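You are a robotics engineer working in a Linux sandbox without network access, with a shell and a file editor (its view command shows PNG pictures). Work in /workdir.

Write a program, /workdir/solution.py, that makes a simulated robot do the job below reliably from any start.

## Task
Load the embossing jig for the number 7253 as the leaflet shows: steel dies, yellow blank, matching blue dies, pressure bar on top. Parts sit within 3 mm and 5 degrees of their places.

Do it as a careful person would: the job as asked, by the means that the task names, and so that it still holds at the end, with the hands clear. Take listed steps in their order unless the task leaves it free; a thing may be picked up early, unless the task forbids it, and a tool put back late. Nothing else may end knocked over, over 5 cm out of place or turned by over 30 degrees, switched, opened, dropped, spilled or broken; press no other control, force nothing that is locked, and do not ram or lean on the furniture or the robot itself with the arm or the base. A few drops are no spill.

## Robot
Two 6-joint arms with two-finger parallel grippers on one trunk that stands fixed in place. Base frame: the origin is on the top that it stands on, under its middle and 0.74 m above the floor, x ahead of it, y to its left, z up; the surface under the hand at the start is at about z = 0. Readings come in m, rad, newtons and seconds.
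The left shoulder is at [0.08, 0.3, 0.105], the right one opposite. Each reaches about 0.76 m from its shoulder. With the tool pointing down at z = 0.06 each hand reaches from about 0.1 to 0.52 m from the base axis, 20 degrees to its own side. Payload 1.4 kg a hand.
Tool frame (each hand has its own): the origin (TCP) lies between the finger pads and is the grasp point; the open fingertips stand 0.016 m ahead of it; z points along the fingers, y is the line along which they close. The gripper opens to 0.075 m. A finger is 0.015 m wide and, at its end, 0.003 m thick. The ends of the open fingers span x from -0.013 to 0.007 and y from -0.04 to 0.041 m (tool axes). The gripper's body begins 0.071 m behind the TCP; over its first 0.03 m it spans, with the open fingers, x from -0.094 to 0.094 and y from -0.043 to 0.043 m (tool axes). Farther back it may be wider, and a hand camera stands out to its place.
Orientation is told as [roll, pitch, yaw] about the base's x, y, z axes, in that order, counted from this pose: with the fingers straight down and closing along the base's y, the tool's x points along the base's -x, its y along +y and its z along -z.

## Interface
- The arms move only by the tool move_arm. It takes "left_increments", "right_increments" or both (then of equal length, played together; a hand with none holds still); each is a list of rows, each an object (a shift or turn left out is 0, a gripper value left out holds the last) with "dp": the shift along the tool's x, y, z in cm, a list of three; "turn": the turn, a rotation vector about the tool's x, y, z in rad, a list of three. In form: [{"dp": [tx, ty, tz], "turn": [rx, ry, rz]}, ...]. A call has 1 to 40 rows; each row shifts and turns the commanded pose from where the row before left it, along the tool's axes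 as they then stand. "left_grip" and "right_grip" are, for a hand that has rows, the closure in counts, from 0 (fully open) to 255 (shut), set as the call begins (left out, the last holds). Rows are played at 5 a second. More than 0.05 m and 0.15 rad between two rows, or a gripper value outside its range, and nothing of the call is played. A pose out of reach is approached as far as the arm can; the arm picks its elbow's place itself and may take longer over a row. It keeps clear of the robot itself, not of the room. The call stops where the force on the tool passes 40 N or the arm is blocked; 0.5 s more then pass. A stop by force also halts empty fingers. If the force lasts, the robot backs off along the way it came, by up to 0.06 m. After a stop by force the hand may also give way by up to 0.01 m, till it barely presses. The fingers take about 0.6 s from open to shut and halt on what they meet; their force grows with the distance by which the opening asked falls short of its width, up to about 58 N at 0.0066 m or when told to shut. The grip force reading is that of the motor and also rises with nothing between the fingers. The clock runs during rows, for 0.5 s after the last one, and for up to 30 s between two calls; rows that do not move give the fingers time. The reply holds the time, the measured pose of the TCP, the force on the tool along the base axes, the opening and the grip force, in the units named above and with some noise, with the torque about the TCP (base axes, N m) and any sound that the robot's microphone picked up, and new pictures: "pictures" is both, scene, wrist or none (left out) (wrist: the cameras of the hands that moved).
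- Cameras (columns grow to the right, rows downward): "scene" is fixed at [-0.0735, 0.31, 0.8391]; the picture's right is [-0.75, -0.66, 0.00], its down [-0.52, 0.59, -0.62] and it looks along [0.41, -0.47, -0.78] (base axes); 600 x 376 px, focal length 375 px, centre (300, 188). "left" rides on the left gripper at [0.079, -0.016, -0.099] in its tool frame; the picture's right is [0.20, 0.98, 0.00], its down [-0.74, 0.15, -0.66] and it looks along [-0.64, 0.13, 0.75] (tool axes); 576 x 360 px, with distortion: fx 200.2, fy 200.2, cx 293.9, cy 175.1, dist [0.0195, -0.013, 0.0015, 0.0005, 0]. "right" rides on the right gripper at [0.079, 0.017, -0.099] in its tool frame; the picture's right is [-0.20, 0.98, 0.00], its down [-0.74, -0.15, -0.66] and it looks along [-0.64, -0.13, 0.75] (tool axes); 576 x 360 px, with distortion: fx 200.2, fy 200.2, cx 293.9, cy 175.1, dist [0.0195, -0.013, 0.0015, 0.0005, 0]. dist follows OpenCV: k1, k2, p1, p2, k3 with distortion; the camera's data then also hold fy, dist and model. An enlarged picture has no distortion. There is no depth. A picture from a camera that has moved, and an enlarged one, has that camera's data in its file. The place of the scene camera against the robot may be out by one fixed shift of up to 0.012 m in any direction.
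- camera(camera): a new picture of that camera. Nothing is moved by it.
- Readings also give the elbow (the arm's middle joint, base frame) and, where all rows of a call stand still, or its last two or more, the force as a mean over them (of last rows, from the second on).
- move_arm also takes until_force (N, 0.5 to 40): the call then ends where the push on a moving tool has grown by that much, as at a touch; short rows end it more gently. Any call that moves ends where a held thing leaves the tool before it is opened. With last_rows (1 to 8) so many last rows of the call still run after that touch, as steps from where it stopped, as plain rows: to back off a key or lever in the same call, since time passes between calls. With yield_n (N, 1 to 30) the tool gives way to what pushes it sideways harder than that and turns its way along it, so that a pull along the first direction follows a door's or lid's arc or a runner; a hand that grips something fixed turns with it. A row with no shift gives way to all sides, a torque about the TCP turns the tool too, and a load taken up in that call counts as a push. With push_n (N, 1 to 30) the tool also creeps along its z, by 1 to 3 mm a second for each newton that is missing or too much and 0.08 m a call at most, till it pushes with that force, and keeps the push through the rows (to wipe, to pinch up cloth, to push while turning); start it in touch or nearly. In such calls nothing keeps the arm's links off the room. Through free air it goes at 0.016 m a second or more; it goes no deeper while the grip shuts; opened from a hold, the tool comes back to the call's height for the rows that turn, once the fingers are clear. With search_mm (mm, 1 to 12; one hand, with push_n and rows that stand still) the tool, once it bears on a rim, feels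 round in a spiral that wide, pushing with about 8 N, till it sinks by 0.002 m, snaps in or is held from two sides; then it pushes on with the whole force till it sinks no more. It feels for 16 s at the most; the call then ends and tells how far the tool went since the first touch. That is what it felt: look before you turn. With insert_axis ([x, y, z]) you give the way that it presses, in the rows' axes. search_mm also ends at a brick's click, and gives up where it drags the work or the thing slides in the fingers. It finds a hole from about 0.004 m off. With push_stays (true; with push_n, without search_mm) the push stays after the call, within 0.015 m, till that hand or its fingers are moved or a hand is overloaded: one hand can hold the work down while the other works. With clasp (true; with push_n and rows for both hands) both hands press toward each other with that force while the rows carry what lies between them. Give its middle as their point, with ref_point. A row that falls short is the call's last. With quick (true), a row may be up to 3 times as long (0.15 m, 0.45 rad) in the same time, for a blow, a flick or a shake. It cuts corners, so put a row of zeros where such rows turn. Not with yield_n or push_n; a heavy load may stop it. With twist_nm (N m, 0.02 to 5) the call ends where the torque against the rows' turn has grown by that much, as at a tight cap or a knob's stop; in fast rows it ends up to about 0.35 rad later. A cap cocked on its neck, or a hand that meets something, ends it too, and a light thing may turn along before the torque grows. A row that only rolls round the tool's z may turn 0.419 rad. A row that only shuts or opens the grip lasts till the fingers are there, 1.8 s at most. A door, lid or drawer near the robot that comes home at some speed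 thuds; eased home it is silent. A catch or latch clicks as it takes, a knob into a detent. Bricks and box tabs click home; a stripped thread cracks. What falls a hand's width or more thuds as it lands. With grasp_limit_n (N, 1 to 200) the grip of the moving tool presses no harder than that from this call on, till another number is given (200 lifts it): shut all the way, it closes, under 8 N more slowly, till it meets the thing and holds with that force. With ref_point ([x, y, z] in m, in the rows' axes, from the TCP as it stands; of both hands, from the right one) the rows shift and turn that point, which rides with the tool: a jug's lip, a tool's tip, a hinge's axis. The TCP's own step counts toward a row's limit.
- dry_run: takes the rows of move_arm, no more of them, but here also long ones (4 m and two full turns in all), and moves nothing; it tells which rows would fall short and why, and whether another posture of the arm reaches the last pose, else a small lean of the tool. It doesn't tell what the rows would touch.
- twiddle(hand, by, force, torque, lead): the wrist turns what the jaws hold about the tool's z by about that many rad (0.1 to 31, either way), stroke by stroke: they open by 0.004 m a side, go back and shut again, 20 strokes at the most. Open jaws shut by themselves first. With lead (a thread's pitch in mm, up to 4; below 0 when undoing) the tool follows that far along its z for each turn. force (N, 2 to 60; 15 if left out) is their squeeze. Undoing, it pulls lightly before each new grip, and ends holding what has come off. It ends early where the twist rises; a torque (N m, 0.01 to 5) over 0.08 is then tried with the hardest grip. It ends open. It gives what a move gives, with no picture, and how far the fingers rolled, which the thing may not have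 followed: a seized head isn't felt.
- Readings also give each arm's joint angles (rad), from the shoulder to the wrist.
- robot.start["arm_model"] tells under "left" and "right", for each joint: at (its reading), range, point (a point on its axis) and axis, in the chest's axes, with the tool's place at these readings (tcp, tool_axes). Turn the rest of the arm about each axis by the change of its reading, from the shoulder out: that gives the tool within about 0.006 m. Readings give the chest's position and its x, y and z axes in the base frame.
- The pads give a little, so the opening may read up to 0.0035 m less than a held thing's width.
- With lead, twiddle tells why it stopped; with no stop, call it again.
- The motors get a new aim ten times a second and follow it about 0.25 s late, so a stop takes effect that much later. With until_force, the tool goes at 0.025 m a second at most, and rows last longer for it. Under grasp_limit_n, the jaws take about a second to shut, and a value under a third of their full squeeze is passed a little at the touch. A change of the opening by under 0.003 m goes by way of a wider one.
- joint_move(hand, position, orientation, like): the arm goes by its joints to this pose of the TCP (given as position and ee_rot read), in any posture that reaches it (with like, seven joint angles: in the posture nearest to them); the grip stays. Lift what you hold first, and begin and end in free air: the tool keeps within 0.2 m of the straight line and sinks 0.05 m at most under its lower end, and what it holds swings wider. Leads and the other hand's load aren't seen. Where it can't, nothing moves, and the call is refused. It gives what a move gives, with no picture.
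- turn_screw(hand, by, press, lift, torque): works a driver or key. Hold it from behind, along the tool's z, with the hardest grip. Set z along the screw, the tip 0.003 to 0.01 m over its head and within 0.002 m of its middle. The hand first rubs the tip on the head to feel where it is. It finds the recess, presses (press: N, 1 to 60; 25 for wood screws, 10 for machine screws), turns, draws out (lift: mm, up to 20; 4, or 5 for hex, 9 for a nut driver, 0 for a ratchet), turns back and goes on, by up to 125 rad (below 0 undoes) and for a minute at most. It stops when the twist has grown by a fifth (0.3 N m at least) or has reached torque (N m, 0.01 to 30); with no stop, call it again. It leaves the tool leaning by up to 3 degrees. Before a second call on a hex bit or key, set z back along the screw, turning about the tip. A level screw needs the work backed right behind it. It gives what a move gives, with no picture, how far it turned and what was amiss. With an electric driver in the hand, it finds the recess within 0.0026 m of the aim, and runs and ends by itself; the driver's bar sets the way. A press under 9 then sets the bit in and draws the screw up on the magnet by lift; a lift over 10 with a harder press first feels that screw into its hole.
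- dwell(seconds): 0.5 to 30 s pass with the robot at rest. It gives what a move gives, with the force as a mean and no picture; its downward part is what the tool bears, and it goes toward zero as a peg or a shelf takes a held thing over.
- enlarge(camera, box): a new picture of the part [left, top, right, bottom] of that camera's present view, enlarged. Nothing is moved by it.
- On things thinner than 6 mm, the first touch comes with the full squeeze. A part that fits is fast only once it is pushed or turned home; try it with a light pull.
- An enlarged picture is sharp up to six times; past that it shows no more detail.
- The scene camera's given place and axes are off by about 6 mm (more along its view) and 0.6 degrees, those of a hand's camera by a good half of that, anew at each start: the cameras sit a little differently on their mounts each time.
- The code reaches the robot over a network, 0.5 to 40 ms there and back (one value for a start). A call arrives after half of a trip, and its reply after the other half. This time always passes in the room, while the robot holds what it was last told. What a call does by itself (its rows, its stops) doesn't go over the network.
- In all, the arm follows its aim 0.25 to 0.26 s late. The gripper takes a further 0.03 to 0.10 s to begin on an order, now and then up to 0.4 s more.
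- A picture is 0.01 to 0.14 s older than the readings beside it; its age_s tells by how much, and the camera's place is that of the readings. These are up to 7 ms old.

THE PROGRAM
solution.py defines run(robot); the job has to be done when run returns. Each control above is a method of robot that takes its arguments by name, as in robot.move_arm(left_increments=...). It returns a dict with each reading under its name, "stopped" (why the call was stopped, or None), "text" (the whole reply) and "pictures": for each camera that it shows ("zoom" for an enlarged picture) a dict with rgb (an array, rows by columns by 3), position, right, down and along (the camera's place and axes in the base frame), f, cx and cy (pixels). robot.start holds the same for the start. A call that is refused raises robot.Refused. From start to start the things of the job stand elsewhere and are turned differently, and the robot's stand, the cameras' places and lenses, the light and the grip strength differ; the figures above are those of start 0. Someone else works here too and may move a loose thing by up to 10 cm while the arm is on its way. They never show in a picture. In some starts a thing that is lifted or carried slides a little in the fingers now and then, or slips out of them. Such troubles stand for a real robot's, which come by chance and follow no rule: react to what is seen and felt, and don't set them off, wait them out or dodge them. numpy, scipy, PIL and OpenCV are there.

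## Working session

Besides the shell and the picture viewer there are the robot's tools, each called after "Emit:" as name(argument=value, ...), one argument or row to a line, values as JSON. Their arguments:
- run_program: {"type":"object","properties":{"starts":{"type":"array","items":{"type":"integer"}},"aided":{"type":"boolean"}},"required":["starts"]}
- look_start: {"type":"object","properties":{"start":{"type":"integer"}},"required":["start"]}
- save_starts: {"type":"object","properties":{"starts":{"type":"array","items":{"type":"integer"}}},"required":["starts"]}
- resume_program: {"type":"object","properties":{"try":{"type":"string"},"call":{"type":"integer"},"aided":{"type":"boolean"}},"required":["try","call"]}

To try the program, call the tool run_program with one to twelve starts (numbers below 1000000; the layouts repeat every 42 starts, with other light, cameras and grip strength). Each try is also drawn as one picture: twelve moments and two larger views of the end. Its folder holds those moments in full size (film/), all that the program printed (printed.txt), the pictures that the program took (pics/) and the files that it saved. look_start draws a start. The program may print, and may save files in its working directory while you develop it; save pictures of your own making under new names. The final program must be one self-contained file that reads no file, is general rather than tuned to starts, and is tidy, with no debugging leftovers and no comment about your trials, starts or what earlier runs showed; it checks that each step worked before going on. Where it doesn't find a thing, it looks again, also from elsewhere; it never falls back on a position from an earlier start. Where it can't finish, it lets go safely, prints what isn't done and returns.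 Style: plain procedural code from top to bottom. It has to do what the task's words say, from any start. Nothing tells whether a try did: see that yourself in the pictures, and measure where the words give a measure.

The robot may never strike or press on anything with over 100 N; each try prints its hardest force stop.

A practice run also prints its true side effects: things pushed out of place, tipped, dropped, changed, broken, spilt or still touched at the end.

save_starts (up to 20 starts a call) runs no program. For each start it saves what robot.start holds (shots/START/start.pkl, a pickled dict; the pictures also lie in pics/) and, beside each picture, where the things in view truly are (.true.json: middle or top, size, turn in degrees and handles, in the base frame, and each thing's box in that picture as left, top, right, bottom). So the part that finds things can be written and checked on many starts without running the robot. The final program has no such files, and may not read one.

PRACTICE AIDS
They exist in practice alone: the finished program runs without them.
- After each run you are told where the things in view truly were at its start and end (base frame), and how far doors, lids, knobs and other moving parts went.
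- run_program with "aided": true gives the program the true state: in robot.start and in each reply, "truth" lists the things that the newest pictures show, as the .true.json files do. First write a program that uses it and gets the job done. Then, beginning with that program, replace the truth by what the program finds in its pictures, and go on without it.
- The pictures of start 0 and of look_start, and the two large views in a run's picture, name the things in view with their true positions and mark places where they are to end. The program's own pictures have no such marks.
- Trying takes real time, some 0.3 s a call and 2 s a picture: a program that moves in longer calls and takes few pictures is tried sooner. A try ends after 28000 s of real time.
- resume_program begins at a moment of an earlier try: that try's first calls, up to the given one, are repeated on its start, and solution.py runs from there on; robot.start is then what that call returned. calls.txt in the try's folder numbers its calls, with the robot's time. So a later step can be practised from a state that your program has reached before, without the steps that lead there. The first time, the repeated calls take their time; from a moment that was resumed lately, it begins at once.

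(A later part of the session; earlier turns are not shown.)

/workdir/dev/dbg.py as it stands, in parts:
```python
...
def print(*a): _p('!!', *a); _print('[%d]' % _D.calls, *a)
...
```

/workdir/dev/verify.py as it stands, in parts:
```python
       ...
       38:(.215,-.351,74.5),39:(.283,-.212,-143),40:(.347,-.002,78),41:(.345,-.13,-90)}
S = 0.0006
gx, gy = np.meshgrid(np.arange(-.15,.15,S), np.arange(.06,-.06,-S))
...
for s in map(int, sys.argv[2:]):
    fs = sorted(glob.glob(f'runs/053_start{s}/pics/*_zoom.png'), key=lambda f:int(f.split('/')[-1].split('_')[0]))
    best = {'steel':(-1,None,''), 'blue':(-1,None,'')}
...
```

View /workdir/check/a.png

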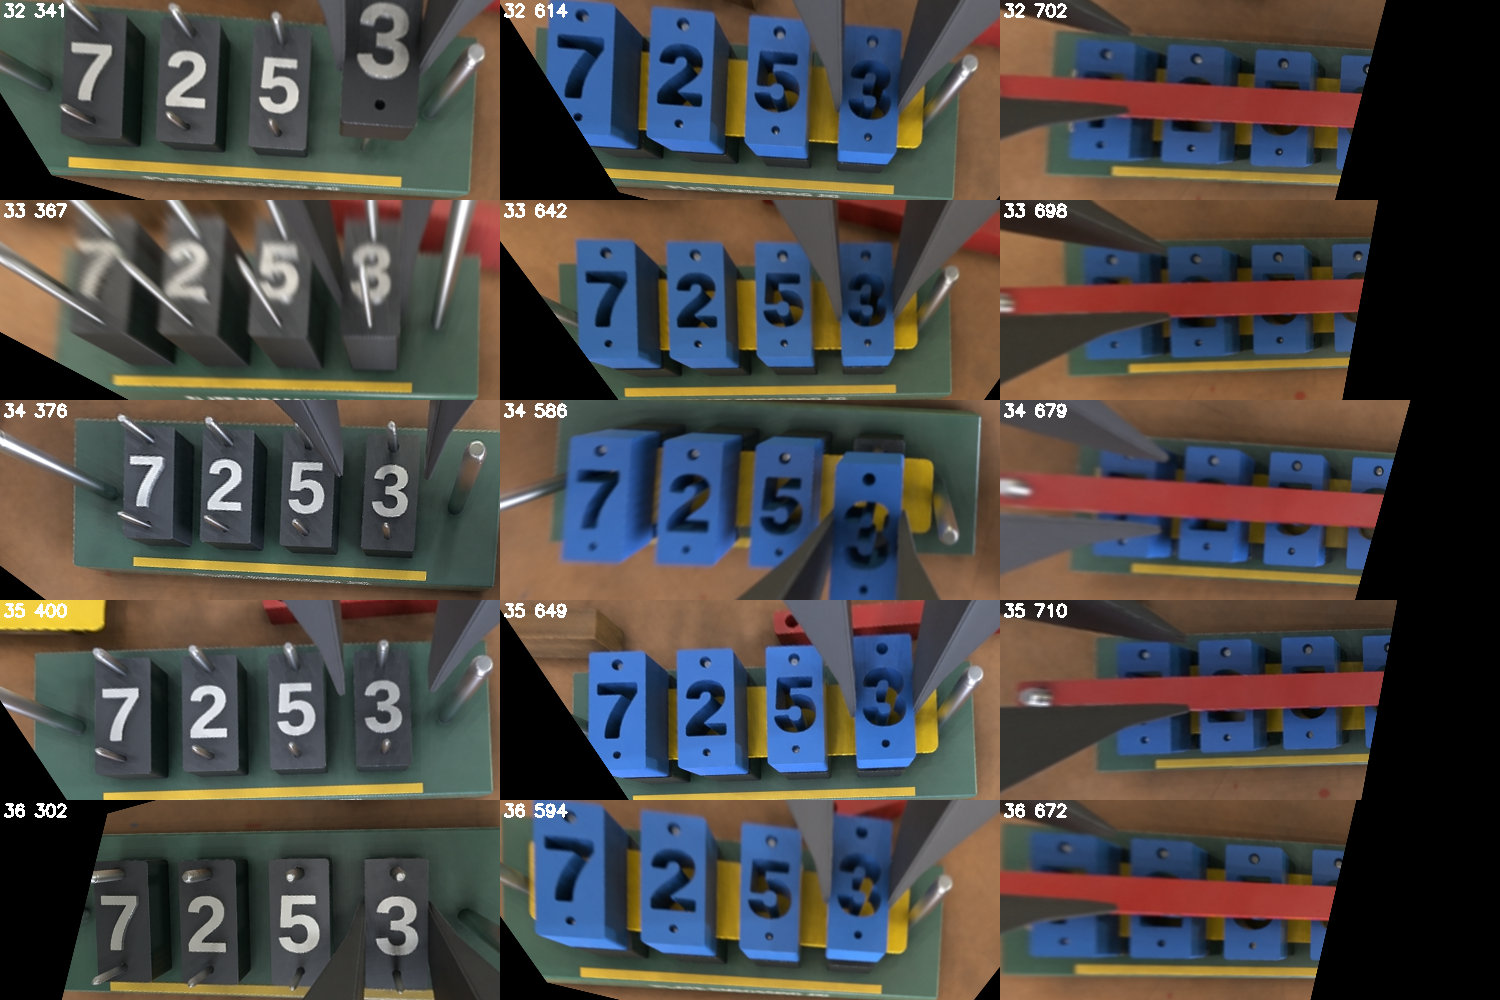

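View /workdir/check/b.png

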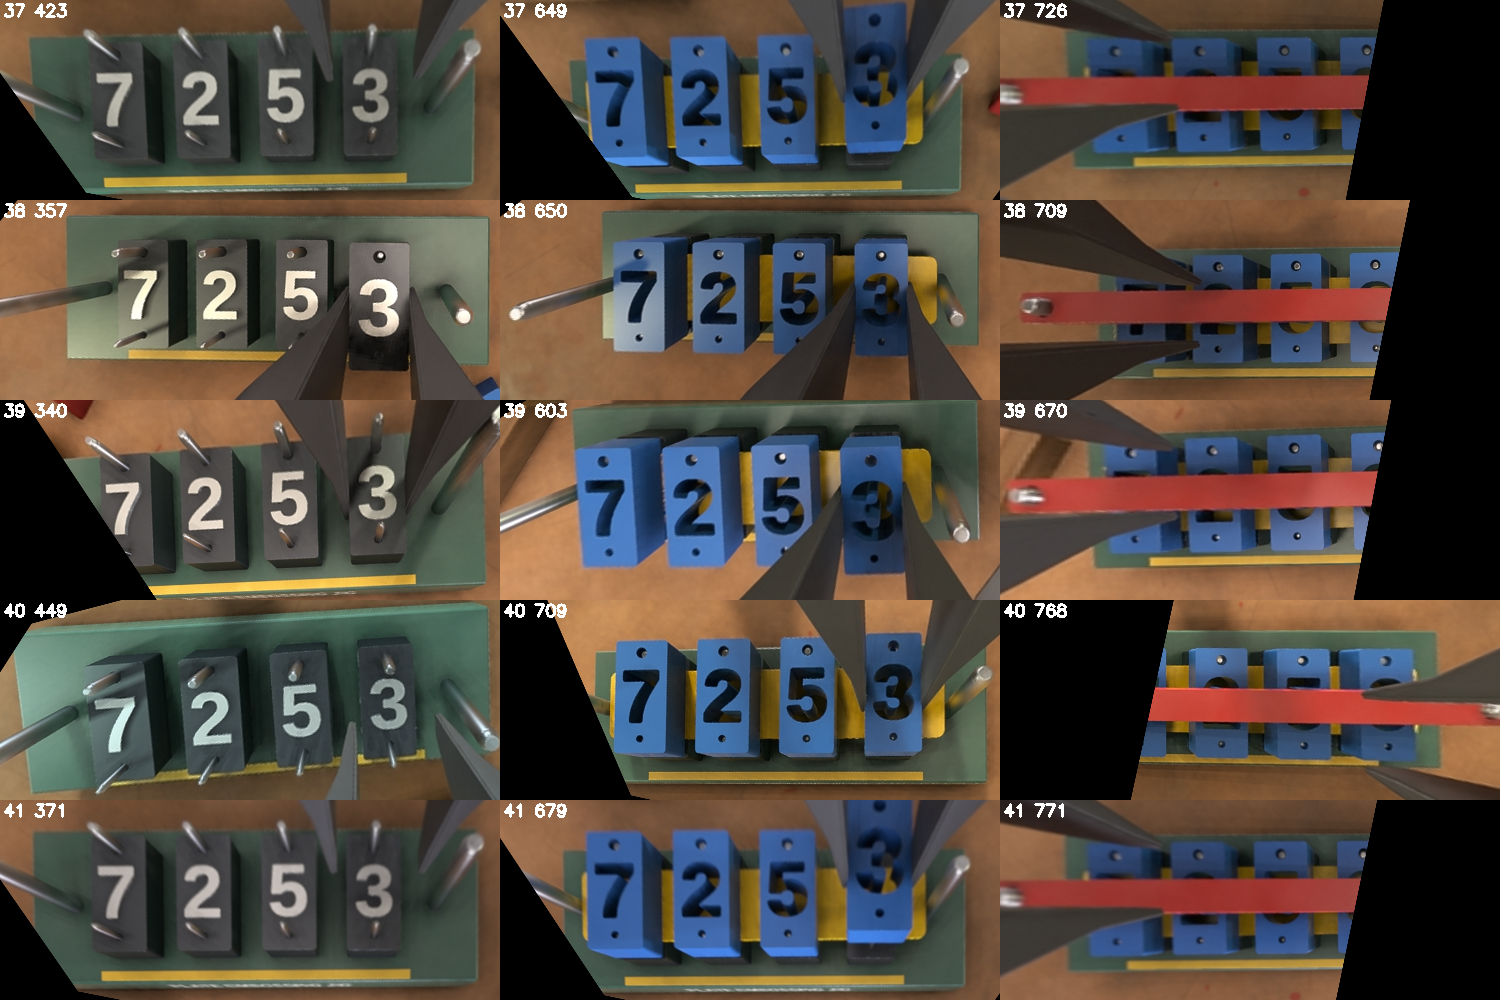

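Emit:
run_program(
  starts=[1001,2018,3035,4052,5069,6086,7103,8120,9137,10154,11171,12188],
)

```text
start 1001: the program ran to its end; ended at 756 s after 646 calls; force stops 0; side effects: none; picture: runs/054_start1001/film.png
truly, at the start (base frame, m): embossing jig middle [0.345, -0.03, 0.036], turned -90.0 degrees; plate blank middle [0.438, 0.182, 0.019], turned -93.0 degrees; pressure bar middle [0.441, -0.159, 0.007], turned -87.0 degrees; steel die middle [0.342, 0.211, 0.008], turned -131.0 degrees; steel die middle [0.347, 0.351, 0.008], turned 114.0 degrees; steel die middle [0.226, 0.02, 0.008], turned -32.0 degrees; steel die middle [0.145, 0.177, 0.008], turned 138.0 degrees; nylon die middle [0.555, -0.268, 0.007], turned -166.0 degrees; nylon die middle [0.346, -0.259, 0.007], turned -95.0 degrees; nylon die middle [0.193, -0.117, 0.007], turned -13.0 degrees; nylon die middle [0.347, -0.381, 0.007], turned 83.0 degrees; reflective tape roll middle [0.61, 0.43, 0.013], turned -180.0 degrees; reflective tape roll middle [0.62, -0.46, 0.013], turned 180.0 degrees; embossing leaflet middle [0.625, 0.068, 0.133], turned -89.0 degrees; reflective tape roll middle [0.71, 0.38, 0.013], turned 180.0 degrees; reflective tape roll middle [0.72, -0.41, 0.013], turned 180.0 degrees
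truly, at the end (base frame, m): embossing jig middle [0.345, -0.03, 0.036], turned -90.0 degrees; plate blank middle [0.346, -0.031, 0.037], turned -90.0 degrees; pressure bar middle [0.345, -0.03, 0.059], turned -90.0 degrees; steel die middle [0.345, 0.045, 0.029], turned -90.0 degrees; steel die middle [0.345, -0.005, 0.029], turned -90.0 degrees; steel die middle [0.345, -0.055, 0.029], turned -90.0 degrees; nylon die middle [0.345, 0.045, 0.045], turned -90.0 degrees; nylon die middle [0.345, -0.005, 0.045], turned -90.0 degrees; nylon die middle [0.345, -0.055, 0.045], turned -90.0 degrees; nylon die middle [0.345, -0.105, 0.045], turned -90.0 degrees; printing screen middle [0.405, 0.69, 0.01], turned -87.0 degrees
The steel 2 does not lie where it was seen.
The jig is loaded.

start 2018: the program ran to its end; ended at 916 s after 751 calls; force stops 0; side effects: none; picture: runs/054_start2018/film.png
truly, at the start (base frame, m): embossing jig middle [0.345, -0.03, 0.036], turned -90.0 degrees; plate blank middle [0.488, 0.168, 0.019], turned -99.0 degrees; pressure bar middle [0.506, -0.163, 0.007], turned 79.0 degrees; steel die middle [0.214, 0.048, 0.008], turned -68.0 degrees; steel die middle [0.294, 0.262, 0.008], turned 113.0 degrees; steel die middle [0.318, 0.177, 0.008], turned 118.0 degrees; steel die middle [0.174, 0.17, 0.008], turned 170.0 degrees; nylon die middle [0.121, -0.067, 0.007], turned -36.0 degrees; nylon die middle [0.257, -0.323, 0.007], turned 179.0 degrees; nylon die middle [0.293, -0.459, 0.007], turned 149.0 degrees; nylon die middle [0.214, -0.018, 0.007], turned 94.0 degrees; wooden batten middle [0.488, 0.168, 0.009], turned -99.0 degrees; reflective tape roll middle [0.61, 0.43, 0.013], turned -180.0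 degrees; reflective tape roll middle [0.62, -0.46, 0.013], turned 180.0 degrees; reflective tape roll middle [0.71, 0.38, 0.013], turned 180.0 degrees; reflective tape roll middle [0.62, 0.55, 0.013], turned -180.0 degrees
truly, at the end (base frame, m): embossing jig middle [0.345, -0.03, 0.036], turned -90.0 degrees; plate blank middle [0.346, -0.031, 0.037], turned -90.0 degrees; pressure bar middle [0.345, -0.03, 0.059], turned 90.0 degrees; steel die middle [0.345, 0.045, 0.029], turned -90.0 degrees; steel die middle [0.345, -0.005, 0.029], turned -90.0 degrees; steel die middle [0.345, -0.055, 0.029], turned -90.0 degrees; steel die middle [0.345, -0.105, 0.029], turned -90.0 degrees; nylon die middle [0.345, 0.045, 0.045], turned -90.0 degrees; nylon die middle [0.345, -0.005, 0.045], turned -90.0 degrees; nylon die middle [0.345, -0.055, 0.045], turned -90.0 degrees; nylon die middle [0.345, -0.105, 0.045], turned -90.0 degrees; printing screen middle [0.405, 0.69, 0.01], turned -87.0 degrees
The left arm was stopped: stopped in row 8 (left hand): the held thing left the tool; the commanded pose is now the measured one.
The steel 3 has slipped out of the fingers.
The left arm was stopped: stopped in row 35 (left hand): the held thing left the tool; the commanded pose is now the measured one.
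The steel 3 has slipped out of the fingers.
The right arm was stopped: stopped in row 12 (right hand): the held thing left the tool; the commanded pose is now the measured one.
The steel 3 has slipped out of the fingers.
The bar has slipped out of the fingers.
The jig is loaded.

start 3035: the program ran to its end; ended at 945 s after 787 calls; force stops 0; side effects: none; picture: runs/054_start3035/film.png
truly, at the start (base frame, m): embossing jig middle [0.457, 0.219, 0.036], turned 48.0 degrees; plate blank middle [0.515, 0.126, 0.019], turned -139.0 degrees; pressure bar middle [0.308, -0.045, 0.007], turned -102.0 degrees; steel die middle [0.252, 0.273, 0.008], turned -147.0 degrees; steel die middle [0.378, 0.299, 0.008], turned 129.0 degrees; steel die middle [0.732, 0.216, 0.008], turned 52.0 degrees; steel die middle [0.284, 0.395, 0.008], turned -32.0 degrees; nylon die middle [0.092, 0.078, 0.007], turned -32.0 degrees; nylon die middle [0.203, -0.216, 0.007], turned -115.0 degrees; nylon die middle [0.266, 0.095, 0.007], turned -86.0 degrees; nylon die middle [0.202, 0.039, 0.007], turned -114.0 degrees; reflective tape roll middle [0.255, -0.339, 0.013], turned 135.0 degrees; reflective tape roll middle [0.361, -0.375, 0.013], turned 135.0 degrees; reflective tape roll middle [0.449, -0.315, 0.013], turned 135.0 degrees; reflective tape roll middle [0.269, -0.453, 0.013], turned 135.0 degrees; reflective tape roll middle [0.17, -0.41, 0.013], turned 135.0 degrees
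truly, at the end (base frame, m): embossing jig middle [0.457, 0.219, 0.036], turned 48.0 degrees; plate blank middle [0.457, 0.22, 0.037], turned -132.0 degrees; pressure bar middle [0.457, 0.219, 0.059], turned 48.0 degrees; steel die middle [0.407, 0.164, 0.029], turned 48.0 degrees; steel die middle [0.44, 0.201, 0.029], turned 48.0 degrees; steel die middle [0.473, 0.238, 0.029], turned 48.0 degrees; steel die middle [0.507, 0.275, 0.029], turned 48.0 degrees; nylon die middle [0.407, 0.164, 0.045], turned 48.0 degrees; nylon die middle [0.44, 0.201, 0.045], turned 48.0 degrees; nylon die middle [0.474, 0.238, 0.045], turned 48.0 degrees; nylon die middle [0.507, 0.275, 0.045], turned 48.0 degrees; reflective tape roll middle [0.17, -0.41, 0.013], turned 135.0 degrees; reflective tape roll middle [0.269, -0.453, 0.013], turned 135.0 degrees; reflective tape roll middle [0.255, -0.339, 0.013], turned 135.0 degrees; reflective tape roll middle [0.361, -0.375, 0.013], turned 135.0 degrees
The left arm was stopped: stopped in row 23 (left hand): the held thing left the tool; the commanded pose is now the measured one.
The blue 5 has slipped out of the fingers.
The jig is loaded.

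start 4052: the program ran to its end; ended at 877 s after 726 calls; force stops 0; side effects: none; picture: runs/054_start4052/film.png
truly, at the start (base frame, m): embossing jig middle [0.345, -0.03, 0.036], turned -90.0 degrees; plate blank middle [0.485, 0.13, 0.019], turned -90.0 degrees; pressure bar middle [0.465, -0.186, 0.007], turned -105.0 degrees; steel die middle [0.194, 0.012, 0.008], turned -78.0 degrees; steel die middle [0.297, 0.264, 0.008], turned 40.0 degrees; steel die middle [0.43, 0.117, 0.008], turned -172.0 degrees; steel die middle [0.224, 0.368, 0.008], turned -111.0 degrees; nylon die middle [0.181, -0.276, 0.007], turned -113.0 degrees; nylon die middle [0.321, -0.452, 0.007], turned 0.0 degrees; nylon die middle [0.203, -0.117, 0.007], turned -161.0 degrees; nylon die middle [0.34, -0.308, 0.007], turned -150.0 degrees; wooden batten middle [0.485, 0.13, 0.009], turned -90.0 degrees; reflective tape roll middle [0.61, 0.43, 0.013], turned -180.0 degrees; reflective tape roll middle [0.62, -0.46, 0.013], turned 180.0 degrees; reflective tape roll middle [0.71, 0.38, 0.013], turned 180.0 degrees; reflective tape roll middle [0.62, 0.55, 0.013], turned -180.0 degrees
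truly, at the end (base frame, m): embossing jig middle [0.345, -0.03, 0.036], turned -90.0 degrees; plate blank middle [0.345, -0.031, 0.037], turned -90.0 degrees; pressure bar middle [0.345, -0.03, 0.059], turned -90.0 degrees; steel die middle [0.345, 0.045, 0.029], turned -90.0 degrees; steel die middle [0.345, -0.005, 0.029], turned -90.0 degrees; steel die middle [0.345, -0.055, 0.029], turned -90.0 degrees; nylon die middle [0.345, 0.045, 0.045], turned -90.0 degrees; nylon die middle [0.345, -0.005, 0.045], turned -90.0 degrees; nylon die middle [0.345, -0.055, 0.045], turned -90.0 degrees; nylon die middle [0.345, -0.105, 0.045], turned -90.0 degrees; printing screen middle [0.405, 0.69, 0.01], turned -87.0 degrees
The jig is loaded.

start 5069: the program ran to its end; ended at 792 s after 688 calls; force stops 0; side effects: none; picture: runs/054_start5069/film.png
truly, at the start (base frame, m): embossing jig middle [0.345, -0.03, 0.036], turned -90.0 degrees; plate blank middle [0.5, 0.071, 0.019], turned -92.0 degrees; pressure bar middle [0.525, -0.257, 0.007], turned 94.0 degrees; steel die middle [0.366, 0.264, 0.008], turned 128.0 degrees; steel die middle [0.236, 0.184, 0.008], turned 125.0 degrees; steel die middle [0.524, 0.31, 0.008], turned -22.0 degrees; steel die middle [0.259, 0.292, 0.008], turned -121.0 degrees; nylon die middle [0.152, -0.095, 0.007], turned 159.0 degrees; nylon die middle [0.386, -0.376, 0.007], turned -97.0 degrees; nylon die middle [0.243, -0.169, 0.007], turned -28.0 degrees; nylon die middle [0.235, 0.003, 0.007], turned 17.0 degrees; wooden batten middle [0.5, 0.071, 0.009], turned -92.0 degrees; reflective tape roll middle [0.61, 0.43, 0.013], turned -180.0 degrees; reflective tape roll middle [0.62, -0.46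, 0.013], turned 180.0 degrees; reflective tape roll middle [0.71, 0.38, 0.013], turned 180.0 degrees; reflective tape roll middle [0.62, 0.55, 0.013], turned -180.0 degrees
truly, at the end (base frame, m): embossing jig middle [0.345, -0.03, 0.036], turned -90.0 degrees; plate blank middle [0.345, -0.031, 0.037], turned -90.0 degrees; pressure bar middle [0.345, -0.03, 0.059], turned 90.0 degrees; steel die middle [0.345, 0.045, 0.029], turned -90.0 degrees; steel die middle [0.345, -0.005, 0.029], turned -90.0 degrees; steel die middle [0.345, -0.055, 0.029], turned -90.0 degrees; steel die middle [0.345, -0.105, 0.029], turned -90.0 degrees; nylon die middle [0.345, 0.045, 0.045], turned -90.0 degrees; nylon die middle [0.345, -0.005, 0.045], turned -90.0 degrees; nylon die middle [0.345, -0.055, 0.045], turned -90.0 degrees; nylon die middle [0.345, -0.105, 0.045], turned -90.0 degrees; printing screen middle [0.405, 0.69, 0.01], turned -87.0 degrees
The steel 7 does not lie where it was seen.
The steel 7 does not lie where it was seen.
The jig is loaded.

start 6086: the program ran to its end; ended at 726 s after 656 calls; force stops 0; side effects: none; picture: runs/054_start6086/film.png
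truly, at the start (base frame, m): embossing jig middle [0.215, -0.351, 0.036], turned 74.0 degrees; plate blank middle [0.497, -0.156, 0.019], turned -79.0 degrees; pressure bar middle [0.506, -0.443, 0.007], turned -99.0 degrees; steel die middle [0.41, -0.354, 0.008], turned -48.0 degrees; steel die middle [0.175, 0.041, 0.008], turned 133.0 degrees; steel die middle [0.368, -0.115, 0.008], turned -117.0 degrees; steel die middle [0.173, -0.072, 0.008], turned -20.0 degrees; nylon die middle [0.426, -0.547, 0.007], turned 38.0 degrees; nylon die middle [0.45, -0.73, 0.007], turned -107.0 degrees; nylon die middle [0.359, -0.227, 0.007], turned 106.0 degrees; nylon die middle [0.253, -0.665, 0.007], turned 169.0 degrees; printing screen middle [0.405, 0.39, 0.01], turned -87.0 degrees; wooden batten middle [0.497, -0.156, 0.009], turned -79.0 degrees; reflective tape roll middle [0.62, 0.25, 0.013], turned -180.0 degrees; embossing leaflet middle [0.671, -0.322, 0.133], turned -91.0 degrees; reflective tape roll middle [0.61, 0.13, 0.013], turned -180.0 degrees
truly, at the end (base frame, m): embossing jig middle [0.215, -0.351, 0.036], turned 74.0 degrees; plate blank middle [0.216, -0.351, 0.037], turned -105.0 degrees; pressure bar middle [0.215, -0.351, 0.059], turned -105.0 degrees; steel die middle [0.195, -0.423, 0.029], turned 75.0 degrees; steel die middle [0.209, -0.375, 0.029], turned 74.0 degrees; steel die middle [0.221, -0.327, 0.029], turned 74.0 degrees; nylon die middle [0.195, -0.423, 0.045], turned 74.0 degrees; nylon die middle [0.208, -0.375, 0.045], turned 74.0 degrees; nylon die middle [0.222, -0.327, 0.045], turned 74.0 degrees; nylon die middle [0.235, -0.279, 0.045], turned 74.0 degrees; printing screen middle [0.405, 0.39, 0.01], turned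 -87.0 degrees
The jig is loaded.

start 7103: the program ran to its end; ended at 638 s after 566 calls; force stops 0; side effects: none; picture: runs/054_start7103/film.png
truly, at the start (base frame, m): embossing jig middle [0.345, -0.03, 0.036], turned -90.0 degrees; plate blank middle [0.475, 0.113, 0.019], turned -69.0 degrees; pressure bar middle [0.497, -0.144, 0.007], turned -113.0 degrees; steel die middle [0.437, 0.304, 0.008], turned -175.0 degrees; steel die middle [0.34, 0.182, 0.008], turned 144.0 degrees; steel die middle [0.233, 0.022, 0.008], turned 77.0 degrees; steel die middle [0.233, 0.326, 0.008], turned 17.0 degrees; nylon die middle [0.229, -0.054, 0.007], turned -77.0 degrees; nylon die middle [0.4, -0.382, 0.007], turned -38.0 degrees; nylon die middle [0.299, -0.418, 0.007], turned -81.0 degrees; nylon die middle [0.25, -0.158, 0.007], turned 4.0 degrees; wooden batten middle [0.475, 0.113, 0.009], turned -69.0 degrees; reflective tape roll middle [0.61, 0.43, 0.013], turned -180.0 degrees; reflective tape roll middle [0.62, -0.46, 0.013], turned 180.0 degrees; reflective tape roll middle [0.71, 0.38, 0.013], turned 180.0 degrees; reflective tape roll middle [0.62, 0.55, 0.013], turned -180.0 degrees
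truly, at the end (base frame, m): embossing jig middle [0.345, -0.03, 0.036], turned -90.0 degrees; plate blank middle [0.345, -0.031, 0.037], turned -91.0 degrees; pressure bar middle [0.345, -0.03, 0.059], turned -90.0 degrees; steel die middle [0.345, 0.045, 0.029], turned -90.0 degrees; steel die middle [0.345, -0.005, 0.029], turned -90.0 degrees; steel die middle [0.345, -0.055, 0.029], turned -90.0 degrees; steel die middle [0.345, -0.105, 0.029], turned -91.0 degrees; nylon die middle [0.345, 0.045, 0.045], turned -90.0 degrees; nylon die middle [0.345, -0.005, 0.045], turned -90.0 degrees; nylon die middle [0.345, -0.055, 0.045], turned -90.0 degrees; nylon die middle [0.345, -0.105, 0.045], turned -90.0 degrees; printing screen middle [0.405, 0.69, 0.01], turned -87.0 degrees
The jig is loaded.

start 8120: the program ran to its end; ended at 863 s after 726 calls; force stops 0; side effects: none; picture: runs/054_start8120/film.png
truly, at the start (base frame, m): embossing jig middle [0.345, -0.03, 0.036], turned -90.0 degrees; plate blank middle [0.443, 0.146, 0.019], turned -86.0 degrees; pressure bar middle [0.499, -0.139, 0.007], turned -76.0 degrees; steel die middle [0.394, 0.319, 0.008], turned 121.0 degrees; steel die middle [0.185, 0.385, 0.008], turned -151.0 degrees; steel die middle [0.273, 0.195, 0.008], turned -166.0 degrees; steel die middle [0.215, 0.015, 0.008], turned 124.0 degrees; nylon die middle [0.465, -0.323, 0.007], turned -67.0 degrees; nylon die middle [0.327, -0.259, 0.007], turned -118.0 degrees; nylon die middle [0.272, -0.446, 0.007], turned 178.0 degrees; nylon die middle [0.155, -0.063, 0.007], turned -73.0 degrees; reflective tape roll middle [0.61, 0.43, 0.013], turned -180.0 degrees; reflective tape roll middle [0.62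, -0.46, 0.013], turned 180.0 degrees; reflective tape roll middle [0.71, 0.38, 0.013], turned 180.0 degrees; reflective tape roll middle [0.62, 0.55, 0.013], turned -180.0 degrees; reflective tape roll middle [0.72, -0.41, 0.013], turned 180.0 degrees
truly, at the end (base frame, m): embossing jig middle [0.345, -0.03, 0.036], turned -90.0 degrees; plate blank middle [0.344, -0.031, 0.037], turned -90.0 degrees; pressure bar middle [0.345, -0.03, 0.059], turned 90.0 degrees; steel die middle [0.345, 0.045, 0.029], turned -90.0 degrees; steel die middle [0.345, -0.005, 0.029], turned -90.0 degrees; steel die middle [0.345, -0.055, 0.029], turned -90.0 degrees; steel die middle [0.345, -0.105, 0.029], turned -90.0 degrees; nylon die middle [0.345, 0.045, 0.045], turned -90.0 degrees; nylon die middle [0.345, -0.005, 0.045], turned -90.0 degrees; nylon die middle [0.345, -0.055, 0.045], turned -90.0 degrees; nylon die middle [0.345, -0.105, 0.045], turned -90.0 degrees; printing screen middle [0.405, 0.69, 0.01], turned -87.0 degrees
The fingers have not got down beside the steel 3.
The right arm was stopped: stopped in row 13 (right hand): the held thing left the tool; the commanded pose is now the measured one.
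The bar has slipped out of the fingers.
No hand can take the bar where it lies.
The jig is loaded.

start 9137: the program ran to its end; ended at 798 s after 671 calls; force stops 0; side effects: none; picture: runs/054_start9137/film.png
truly, at the start (base frame, m): embossing jig middle [0.26, -0.004, 0.036], turned 32.0 degrees; plate blank middle [0.473, 0.13, 0.019], turned -85.0 degrees; pressure bar middle [0.449, -0.251, 0.007], turned -91.0 degrees; steel die middle [0.314, 0.182, 0.008], turned -99.0 degrees; steel die middle [0.458, 0.299, 0.008], turned -156.0 degrees; steel die middle [0.244, 0.343, 0.008], turned -82.0 degrees; steel die middle [0.282, 0.264, 0.008], turned 33.0 degrees; nylon die middle [0.269, -0.228, 0.007], turned -7.0 degrees; nylon die middle [0.202, -0.191, 0.007], turned -166.0 degrees; nylon die middle [0.548, -0.289, 0.007], turned -26.0 degrees; nylon die middle [0.364, -0.222, 0.007], turned -153.0 degrees; wooden batten middle [0.473, 0.13, 0.009], turned -85.0 degrees; reflective tape roll middle [0.61, 0.43, 0.013], turned -180.0 degrees; reflective tape roll middle [0.71, 0.38, 0.013], turned 180.0 degrees; reflective tape roll middle [0.62, 0.55, 0.013], turned -180.0 degrees; reflective tape roll middle [0.72, -0.41, 0.013], turned 180.0 degrees
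truly, at the end (base frame, m): embossing jig middle [0.26, -0.004, 0.036], turned 32.0 degrees; plate blank middle [0.26, -0.005, 0.037], turned 32.0 degrees; pressure bar middle [0.26, -0.004, 0.059], turned -148.0 degrees; steel die middle [0.196, -0.043, 0.029], turned 32.0 degrees; steel die middle [0.239, -0.017, 0.029], turned 32.0 degrees; steel die middle [0.281, 0.009, 0.029], turned 32.0 degrees; steel die middle [0.324, 0.035, 0.029], turned 32.0 degrees; nylon die middle [0.196, -0.043, 0.045], turned 31.0 degrees; nylon die middle [0.238, -0.017, 0.045], turned 31.0 degrees; nylon die middle [0.281, 0.009, 0.045], turned 32.0 degrees; nylon die middle [0.324, 0.035, 0.045], turned 32.0 degrees; printing screen middle [0.405, 0.69, 0.01], turned -87.0 degrees
The fingers have not got down beside the blue 5.
The jig is loaded.

start 10154: the program ran to its end; ended at 738 s after 623 calls; force stops 0; side effects: none; picture: runs/054_start10154/film.png
truly, at the start (base frame, m): embossing jig middle [0.345, -0.03, 0.036], turned -90.0 degrees; plate blank middle [0.473, 0.055, 0.019], turned -105.0 degrees; pressure bar middle [0.435, -0.313, 0.007], turned -93.0 degrees; steel die middle [0.441, 0.355, 0.008], turned 62.0 degrees; steel die middle [0.245, 0.301, 0.008], turned -179.0 degrees; steel die middle [0.406, 0.254, 0.008], turned -49.0 degrees; steel die middle [0.167, 0.034, 0.008], turned -97.0 degrees; nylon die middle [0.503, -0.3, 0.007], turned -26.0 degrees; nylon die middle [0.314, -0.373, 0.007], turned 69.0 degrees; nylon die middle [0.225, -0.053, 0.007], turned -156.0 degrees; nylon die middle [0.258, -0.244, 0.007], turned -86.0 degrees; wooden batten middle [0.473, 0.055, 0.009], turned -105.0 degrees; reflective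 tape roll middle [0.61, 0.43, 0.013], turned -180.0 degrees; reflective tape roll middle [0.62, -0.46, 0.013], turned 180.0 degrees; reflective tape roll middle [0.71, 0.38, 0.013], turned 180.0 degrees; reflective tape roll middle [0.62, 0.55, 0.013], turned -180.0 degrees
truly, at the end (base frame, m): embossing jig middle [0.345, -0.03, 0.036], turned -90.0 degrees; plate blank middle [0.344, -0.031, 0.037], turned -90.0 degrees; pressure bar middle [0.345, -0.03, 0.059], turned -90.0 degrees; steel die middle [0.345, 0.045, 0.029], turned -90.0 degrees; steel die middle [0.345, -0.005, 0.029], turned -90.0 degrees; steel die middle [0.345, -0.055, 0.029], turned -90.0 degrees; nylon die middle [0.345, 0.045, 0.045], turned -90.0 degrees; nylon die middle [0.345, -0.005, 0.045], turned -90.0 degrees; nylon die middle [0.345, -0.055, 0.045], turned -90.0 degrees; nylon die middle [0.345, -0.105, 0.045], turned -90.0 degrees; printing screen middle [0.405, 0.69, 0.01], turned -87.0 degrees
The jig is loaded.

start 11171: the program ran to its end; ended at 1227 s after 1221 calls; force stops 0; side effects: none; picture: runs/054_start11171/film.png
truly, at the start (base frame, m): embossing jig middle [0.345, -0.13, 0.036], turned -90.0 degrees; plate blank middle [0.48, 0.033, 0.019], turned -96.0 degrees; pressure bar middle [0.537, -0.439, 0.007], turned 92.0 degrees; steel die middle [0.528, -0.113, 0.008], turned 68.0 degrees; steel die middle [0.196, 0.145, 0.008], turned -65.0 degrees; steel die middle [0.353, 0.081, 0.008], turned -138.0 degrees; steel die middle [0.465, 0.216, 0.008], turned 162.0 degrees; nylon die middle [0.234, -0.314, 0.007], turned 72.0 degrees; nylon die middle [0.229, -0.448, 0.007], turned 37.0 degrees; nylon die middle [0.236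, -0.036, 0.007], turned 59.0 degrees; nylon die middle [0.119, -0.159, 0.007], turned -22.0 degrees; reflective tape roll middle [0.61, 0.33, 0.013], turned -180.0 degrees; reflective tape roll middle [0.62, 0.45, 0.013], turned -180.0 degrees; wooden batten middle [0.48, 0.033, 0.009], turned -96.0 degrees; printing screen middle [0.405, 0.59, 0.01], turned -87.0 degrees; embossing leaflet middle [0.679, -0.13, 0.133], turned -90.0 degrees
truly, at the end (base frame, m): embossing jig middle [0.345, -0.13, 0.036], turned -90.0 degrees; plate blank middle [0.345, -0.129, 0.037], turned -90.0 degrees; pressure bar middle [0.345, -0.13, 0.059], turned 90.0 degrees; steel die middle [0.345, -0.055, 0.029], turned -90.0 degrees; steel die middle [0.345, -0.105, 0.029], turned -90.0 degrees; steel die middle [0.345, -0.155, 0.029], turned -90.0 degrees; steel die middle [0.345, -0.205, 0.029], turned -90.0 degrees; nylon die middle [0.345, -0.055, 0.045], turned -90.0 degrees; nylon die middle [0.345, -0.105, 0.045], turned -90.0 degrees; nylon die middle [0.345, -0.155, 0.045], turned -90.0 degrees; nylon die middle [0.345, -0.205, 0.045], turned -90.0 degrees; printing screen middle [0.405, 0.59, 0.01], turned -87.0 degrees
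The steel 3 does not lie where it was seen.
The steel 3 does not lie where it was seen.
The right arm has not got to its goal.
The bar does not find its way over the pins.
The bar does not find its way over the pins.
The jig is loaded.

start 12188: the program ran to its end; ended at 897 s after 742 calls; force stops 0; side effects: none; picture: runs/054_start12188/film.png
truly, at the start (base frame, m): embossing jig middle [0.345, -0.13, 0.036], turned -90.0 degrees; plate blank middle [0.469, 0.04, 0.019], turned -77.0 degrees; pressure bar middle [0.265, -0.529, 0.007], turned 26.0 degrees; steel die middle [0.494, 0.26, 0.008], turned -67.0 degrees; steel die middle [0.149, 0.044, 0.008], turned 83.0 degrees; steel die middle [0.314, 0.127, 0.008], turned 125.0 degrees; steel die middle [0.484, -0.09, 0.008], turned -104.0 degrees; nylon die middle [0.4, -0.325, 0.007], turned -118.0 degrees; nylon die middle [0.239, -0.408, 0.007], turned 96.0 degrees; nylon die middle [0.219, -0.197, 0.007], turned 87.0 degrees; nylon die middle [0.453, -0.416, 0.007], turned 147.0 degrees; reflective tape roll middle [0.61, 0.33, 0.013], turned -180.0 degrees; wooden batten middle [0.469, 0.04, 0.009], turned -77.0 degrees; reflective tape roll middle [0.62, 0.45, 0.013], turned -180.0 degrees; printing screen middle [0.405, 0.59, 0.01], turned -87.0 degrees; embossing leaflet middle [0.64, -0.077, 0.133], turned -89.0 degrees
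truly, at the end (base frame, m): embossing jig middle [0.345, -0.13, 0.036], turned -90.0 degrees; plate blank middle [0.344, -0.131, 0.037], turned -90.0 degrees; pressure bar middle [0.345, -0.13, 0.059], turned 90.0 degrees; steel die middle [0.345, -0.055, 0.029], turned -90.0 degrees; steel die middle [0.345, -0.105, 0.029], turned -90.0 degrees; steel die middle [0.345, -0.155, 0.029], turned -90.0 degrees; steel die middle [0.345, -0.205, 0.029], turned -90.0 degrees; nylon die middle [0.345, -0.055, 0.045], turned -90.0 degrees; nylon die middle [0.345, -0.105, 0.045], turned -90.0 degrees; nylon die middle [0.345, -0.155, 0.045], turned -90.0 degrees; nylon die middle [0.345, -0.205, 0.045], turned -90.0 degrees; printing screen middle [0.405, 0.59, 0.01], turned -87.0 degrees
The right arm was stopped: stopped in row 8 (right hand): the held thing left the tool; the commanded pose is now the measured one.
The steel 3 has slipped out of the fingers.
The right arm was stopped: stopped in row 8 (right hand): the held thing left the tool; the commanded pose is now the measured one.
The steel 3 has slipped out of the fingers.
The jig is loaded.
```

```bash
cd /workdir; python3 - <<'EOF'
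import ast, tokenize, io
src=open('solution.py').read()
for t in tokenize.generate_tokens(io.StringIO(src).readline):
    if t.type==tokenize.COMMENT and '-----' not in t.string: print(t.start[0], t.string)
print('max line', max(map(len,src.splitlines())))
print([l for l in src.splitlines() if 'print(' in l])
EOF
```

```text
18 # A thing's frame has its origin under its middle. A part's x runs across it and its y along it, toward the top
19 # of the digit. The jig's x runs along it and its y away from the yellow stripe.
28 # Holes as (y, radius); pins and posts as (x, y, radius, radius of the tip, top).
34 # Outlines of the digits, anticlockwise, in tenths of a millimetre.
52 # Joints: turn of the base, shoulder, elbow, wrist pitch, wrist side tilt, roll.
720 # The model holds for each arm six joint offsets, two rates of sag and a shift, then the jig's x, y and yaw.
1499 # Rounds of a search: the side to which the hand is swung, the turns of the arm's base, the hand's pitch.
1784 # Where a part may have got to in the fingers: shifts along the tool's x and z, and a turn about its y.
1958 # Offsets, along the tool's x and y and in units of the part's play, for one attempt on the pins after another.
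1959 # The bar's place is least sure along its length.
max line 120
["    print(f'The {hand} camera has not seen its fingertips; its place is taken as given.')", "        print(f'{trouble}.'.capitalize())", "        print(f'{trouble}.'.capitalize())", "    print('Not done: ' + ', '.join(missing) + '.' if missing else 'The jig is loaded.')"]
```

```bash
cd /workdir && python3 - <<'EOF'
s=open('dev/verify.py').read()
s=s.replace("S = 0.0006","JIG.update({1001:(.345,-.03,-90),2018:(.345,-.03,-90),3035:(.457,.219,48),4052:(.345,-.03,-90),5069:(.345,-.03,-90),6086:(.215,-.351,74.5),7103:(.345,-.03,-90),8120:(.345,-.03,-90),9137:(.26,-.004,32),10154:(.345,-.03,-90),11171:(.345,-.13,-90),12188:(.345,-.13,-90)})\nS = 0.00075")
s=s.replace("runs/053_start{s}","{sorted(glob.glob(f\"runs/*_start{s}\"))[-1]}")
s=s.replace("""    fs = sorted(glob.glob(f'{sorted(glob.glob(f"runs/*_start{s}"))[-1]}/pics/*_zoom.png')""","""    d = sorted(glob.glob(f'runs/*_start{s}'))[-1]
    fs = sorted(glob.glob(d+'/pics/*_zoom.png')""")
open('dev/verify.py','w').write(s)
EOF
python3 dev/verify.py check/c.png 1001 2018 3035 4052 5069 6086 & python3 dev/verify.py check/d.png 7103 8120 9137 10154 11171 12188; wait; python3 -c "
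import cv2,numpy as np
cv2.imwrite('check/cd.png',np.vstack([cv2.imread('check/c.png'),cv2.imread('check/d.png')]))"; ls check
```

```text
a.png
b.png
c.png
cd.png
d.png
```

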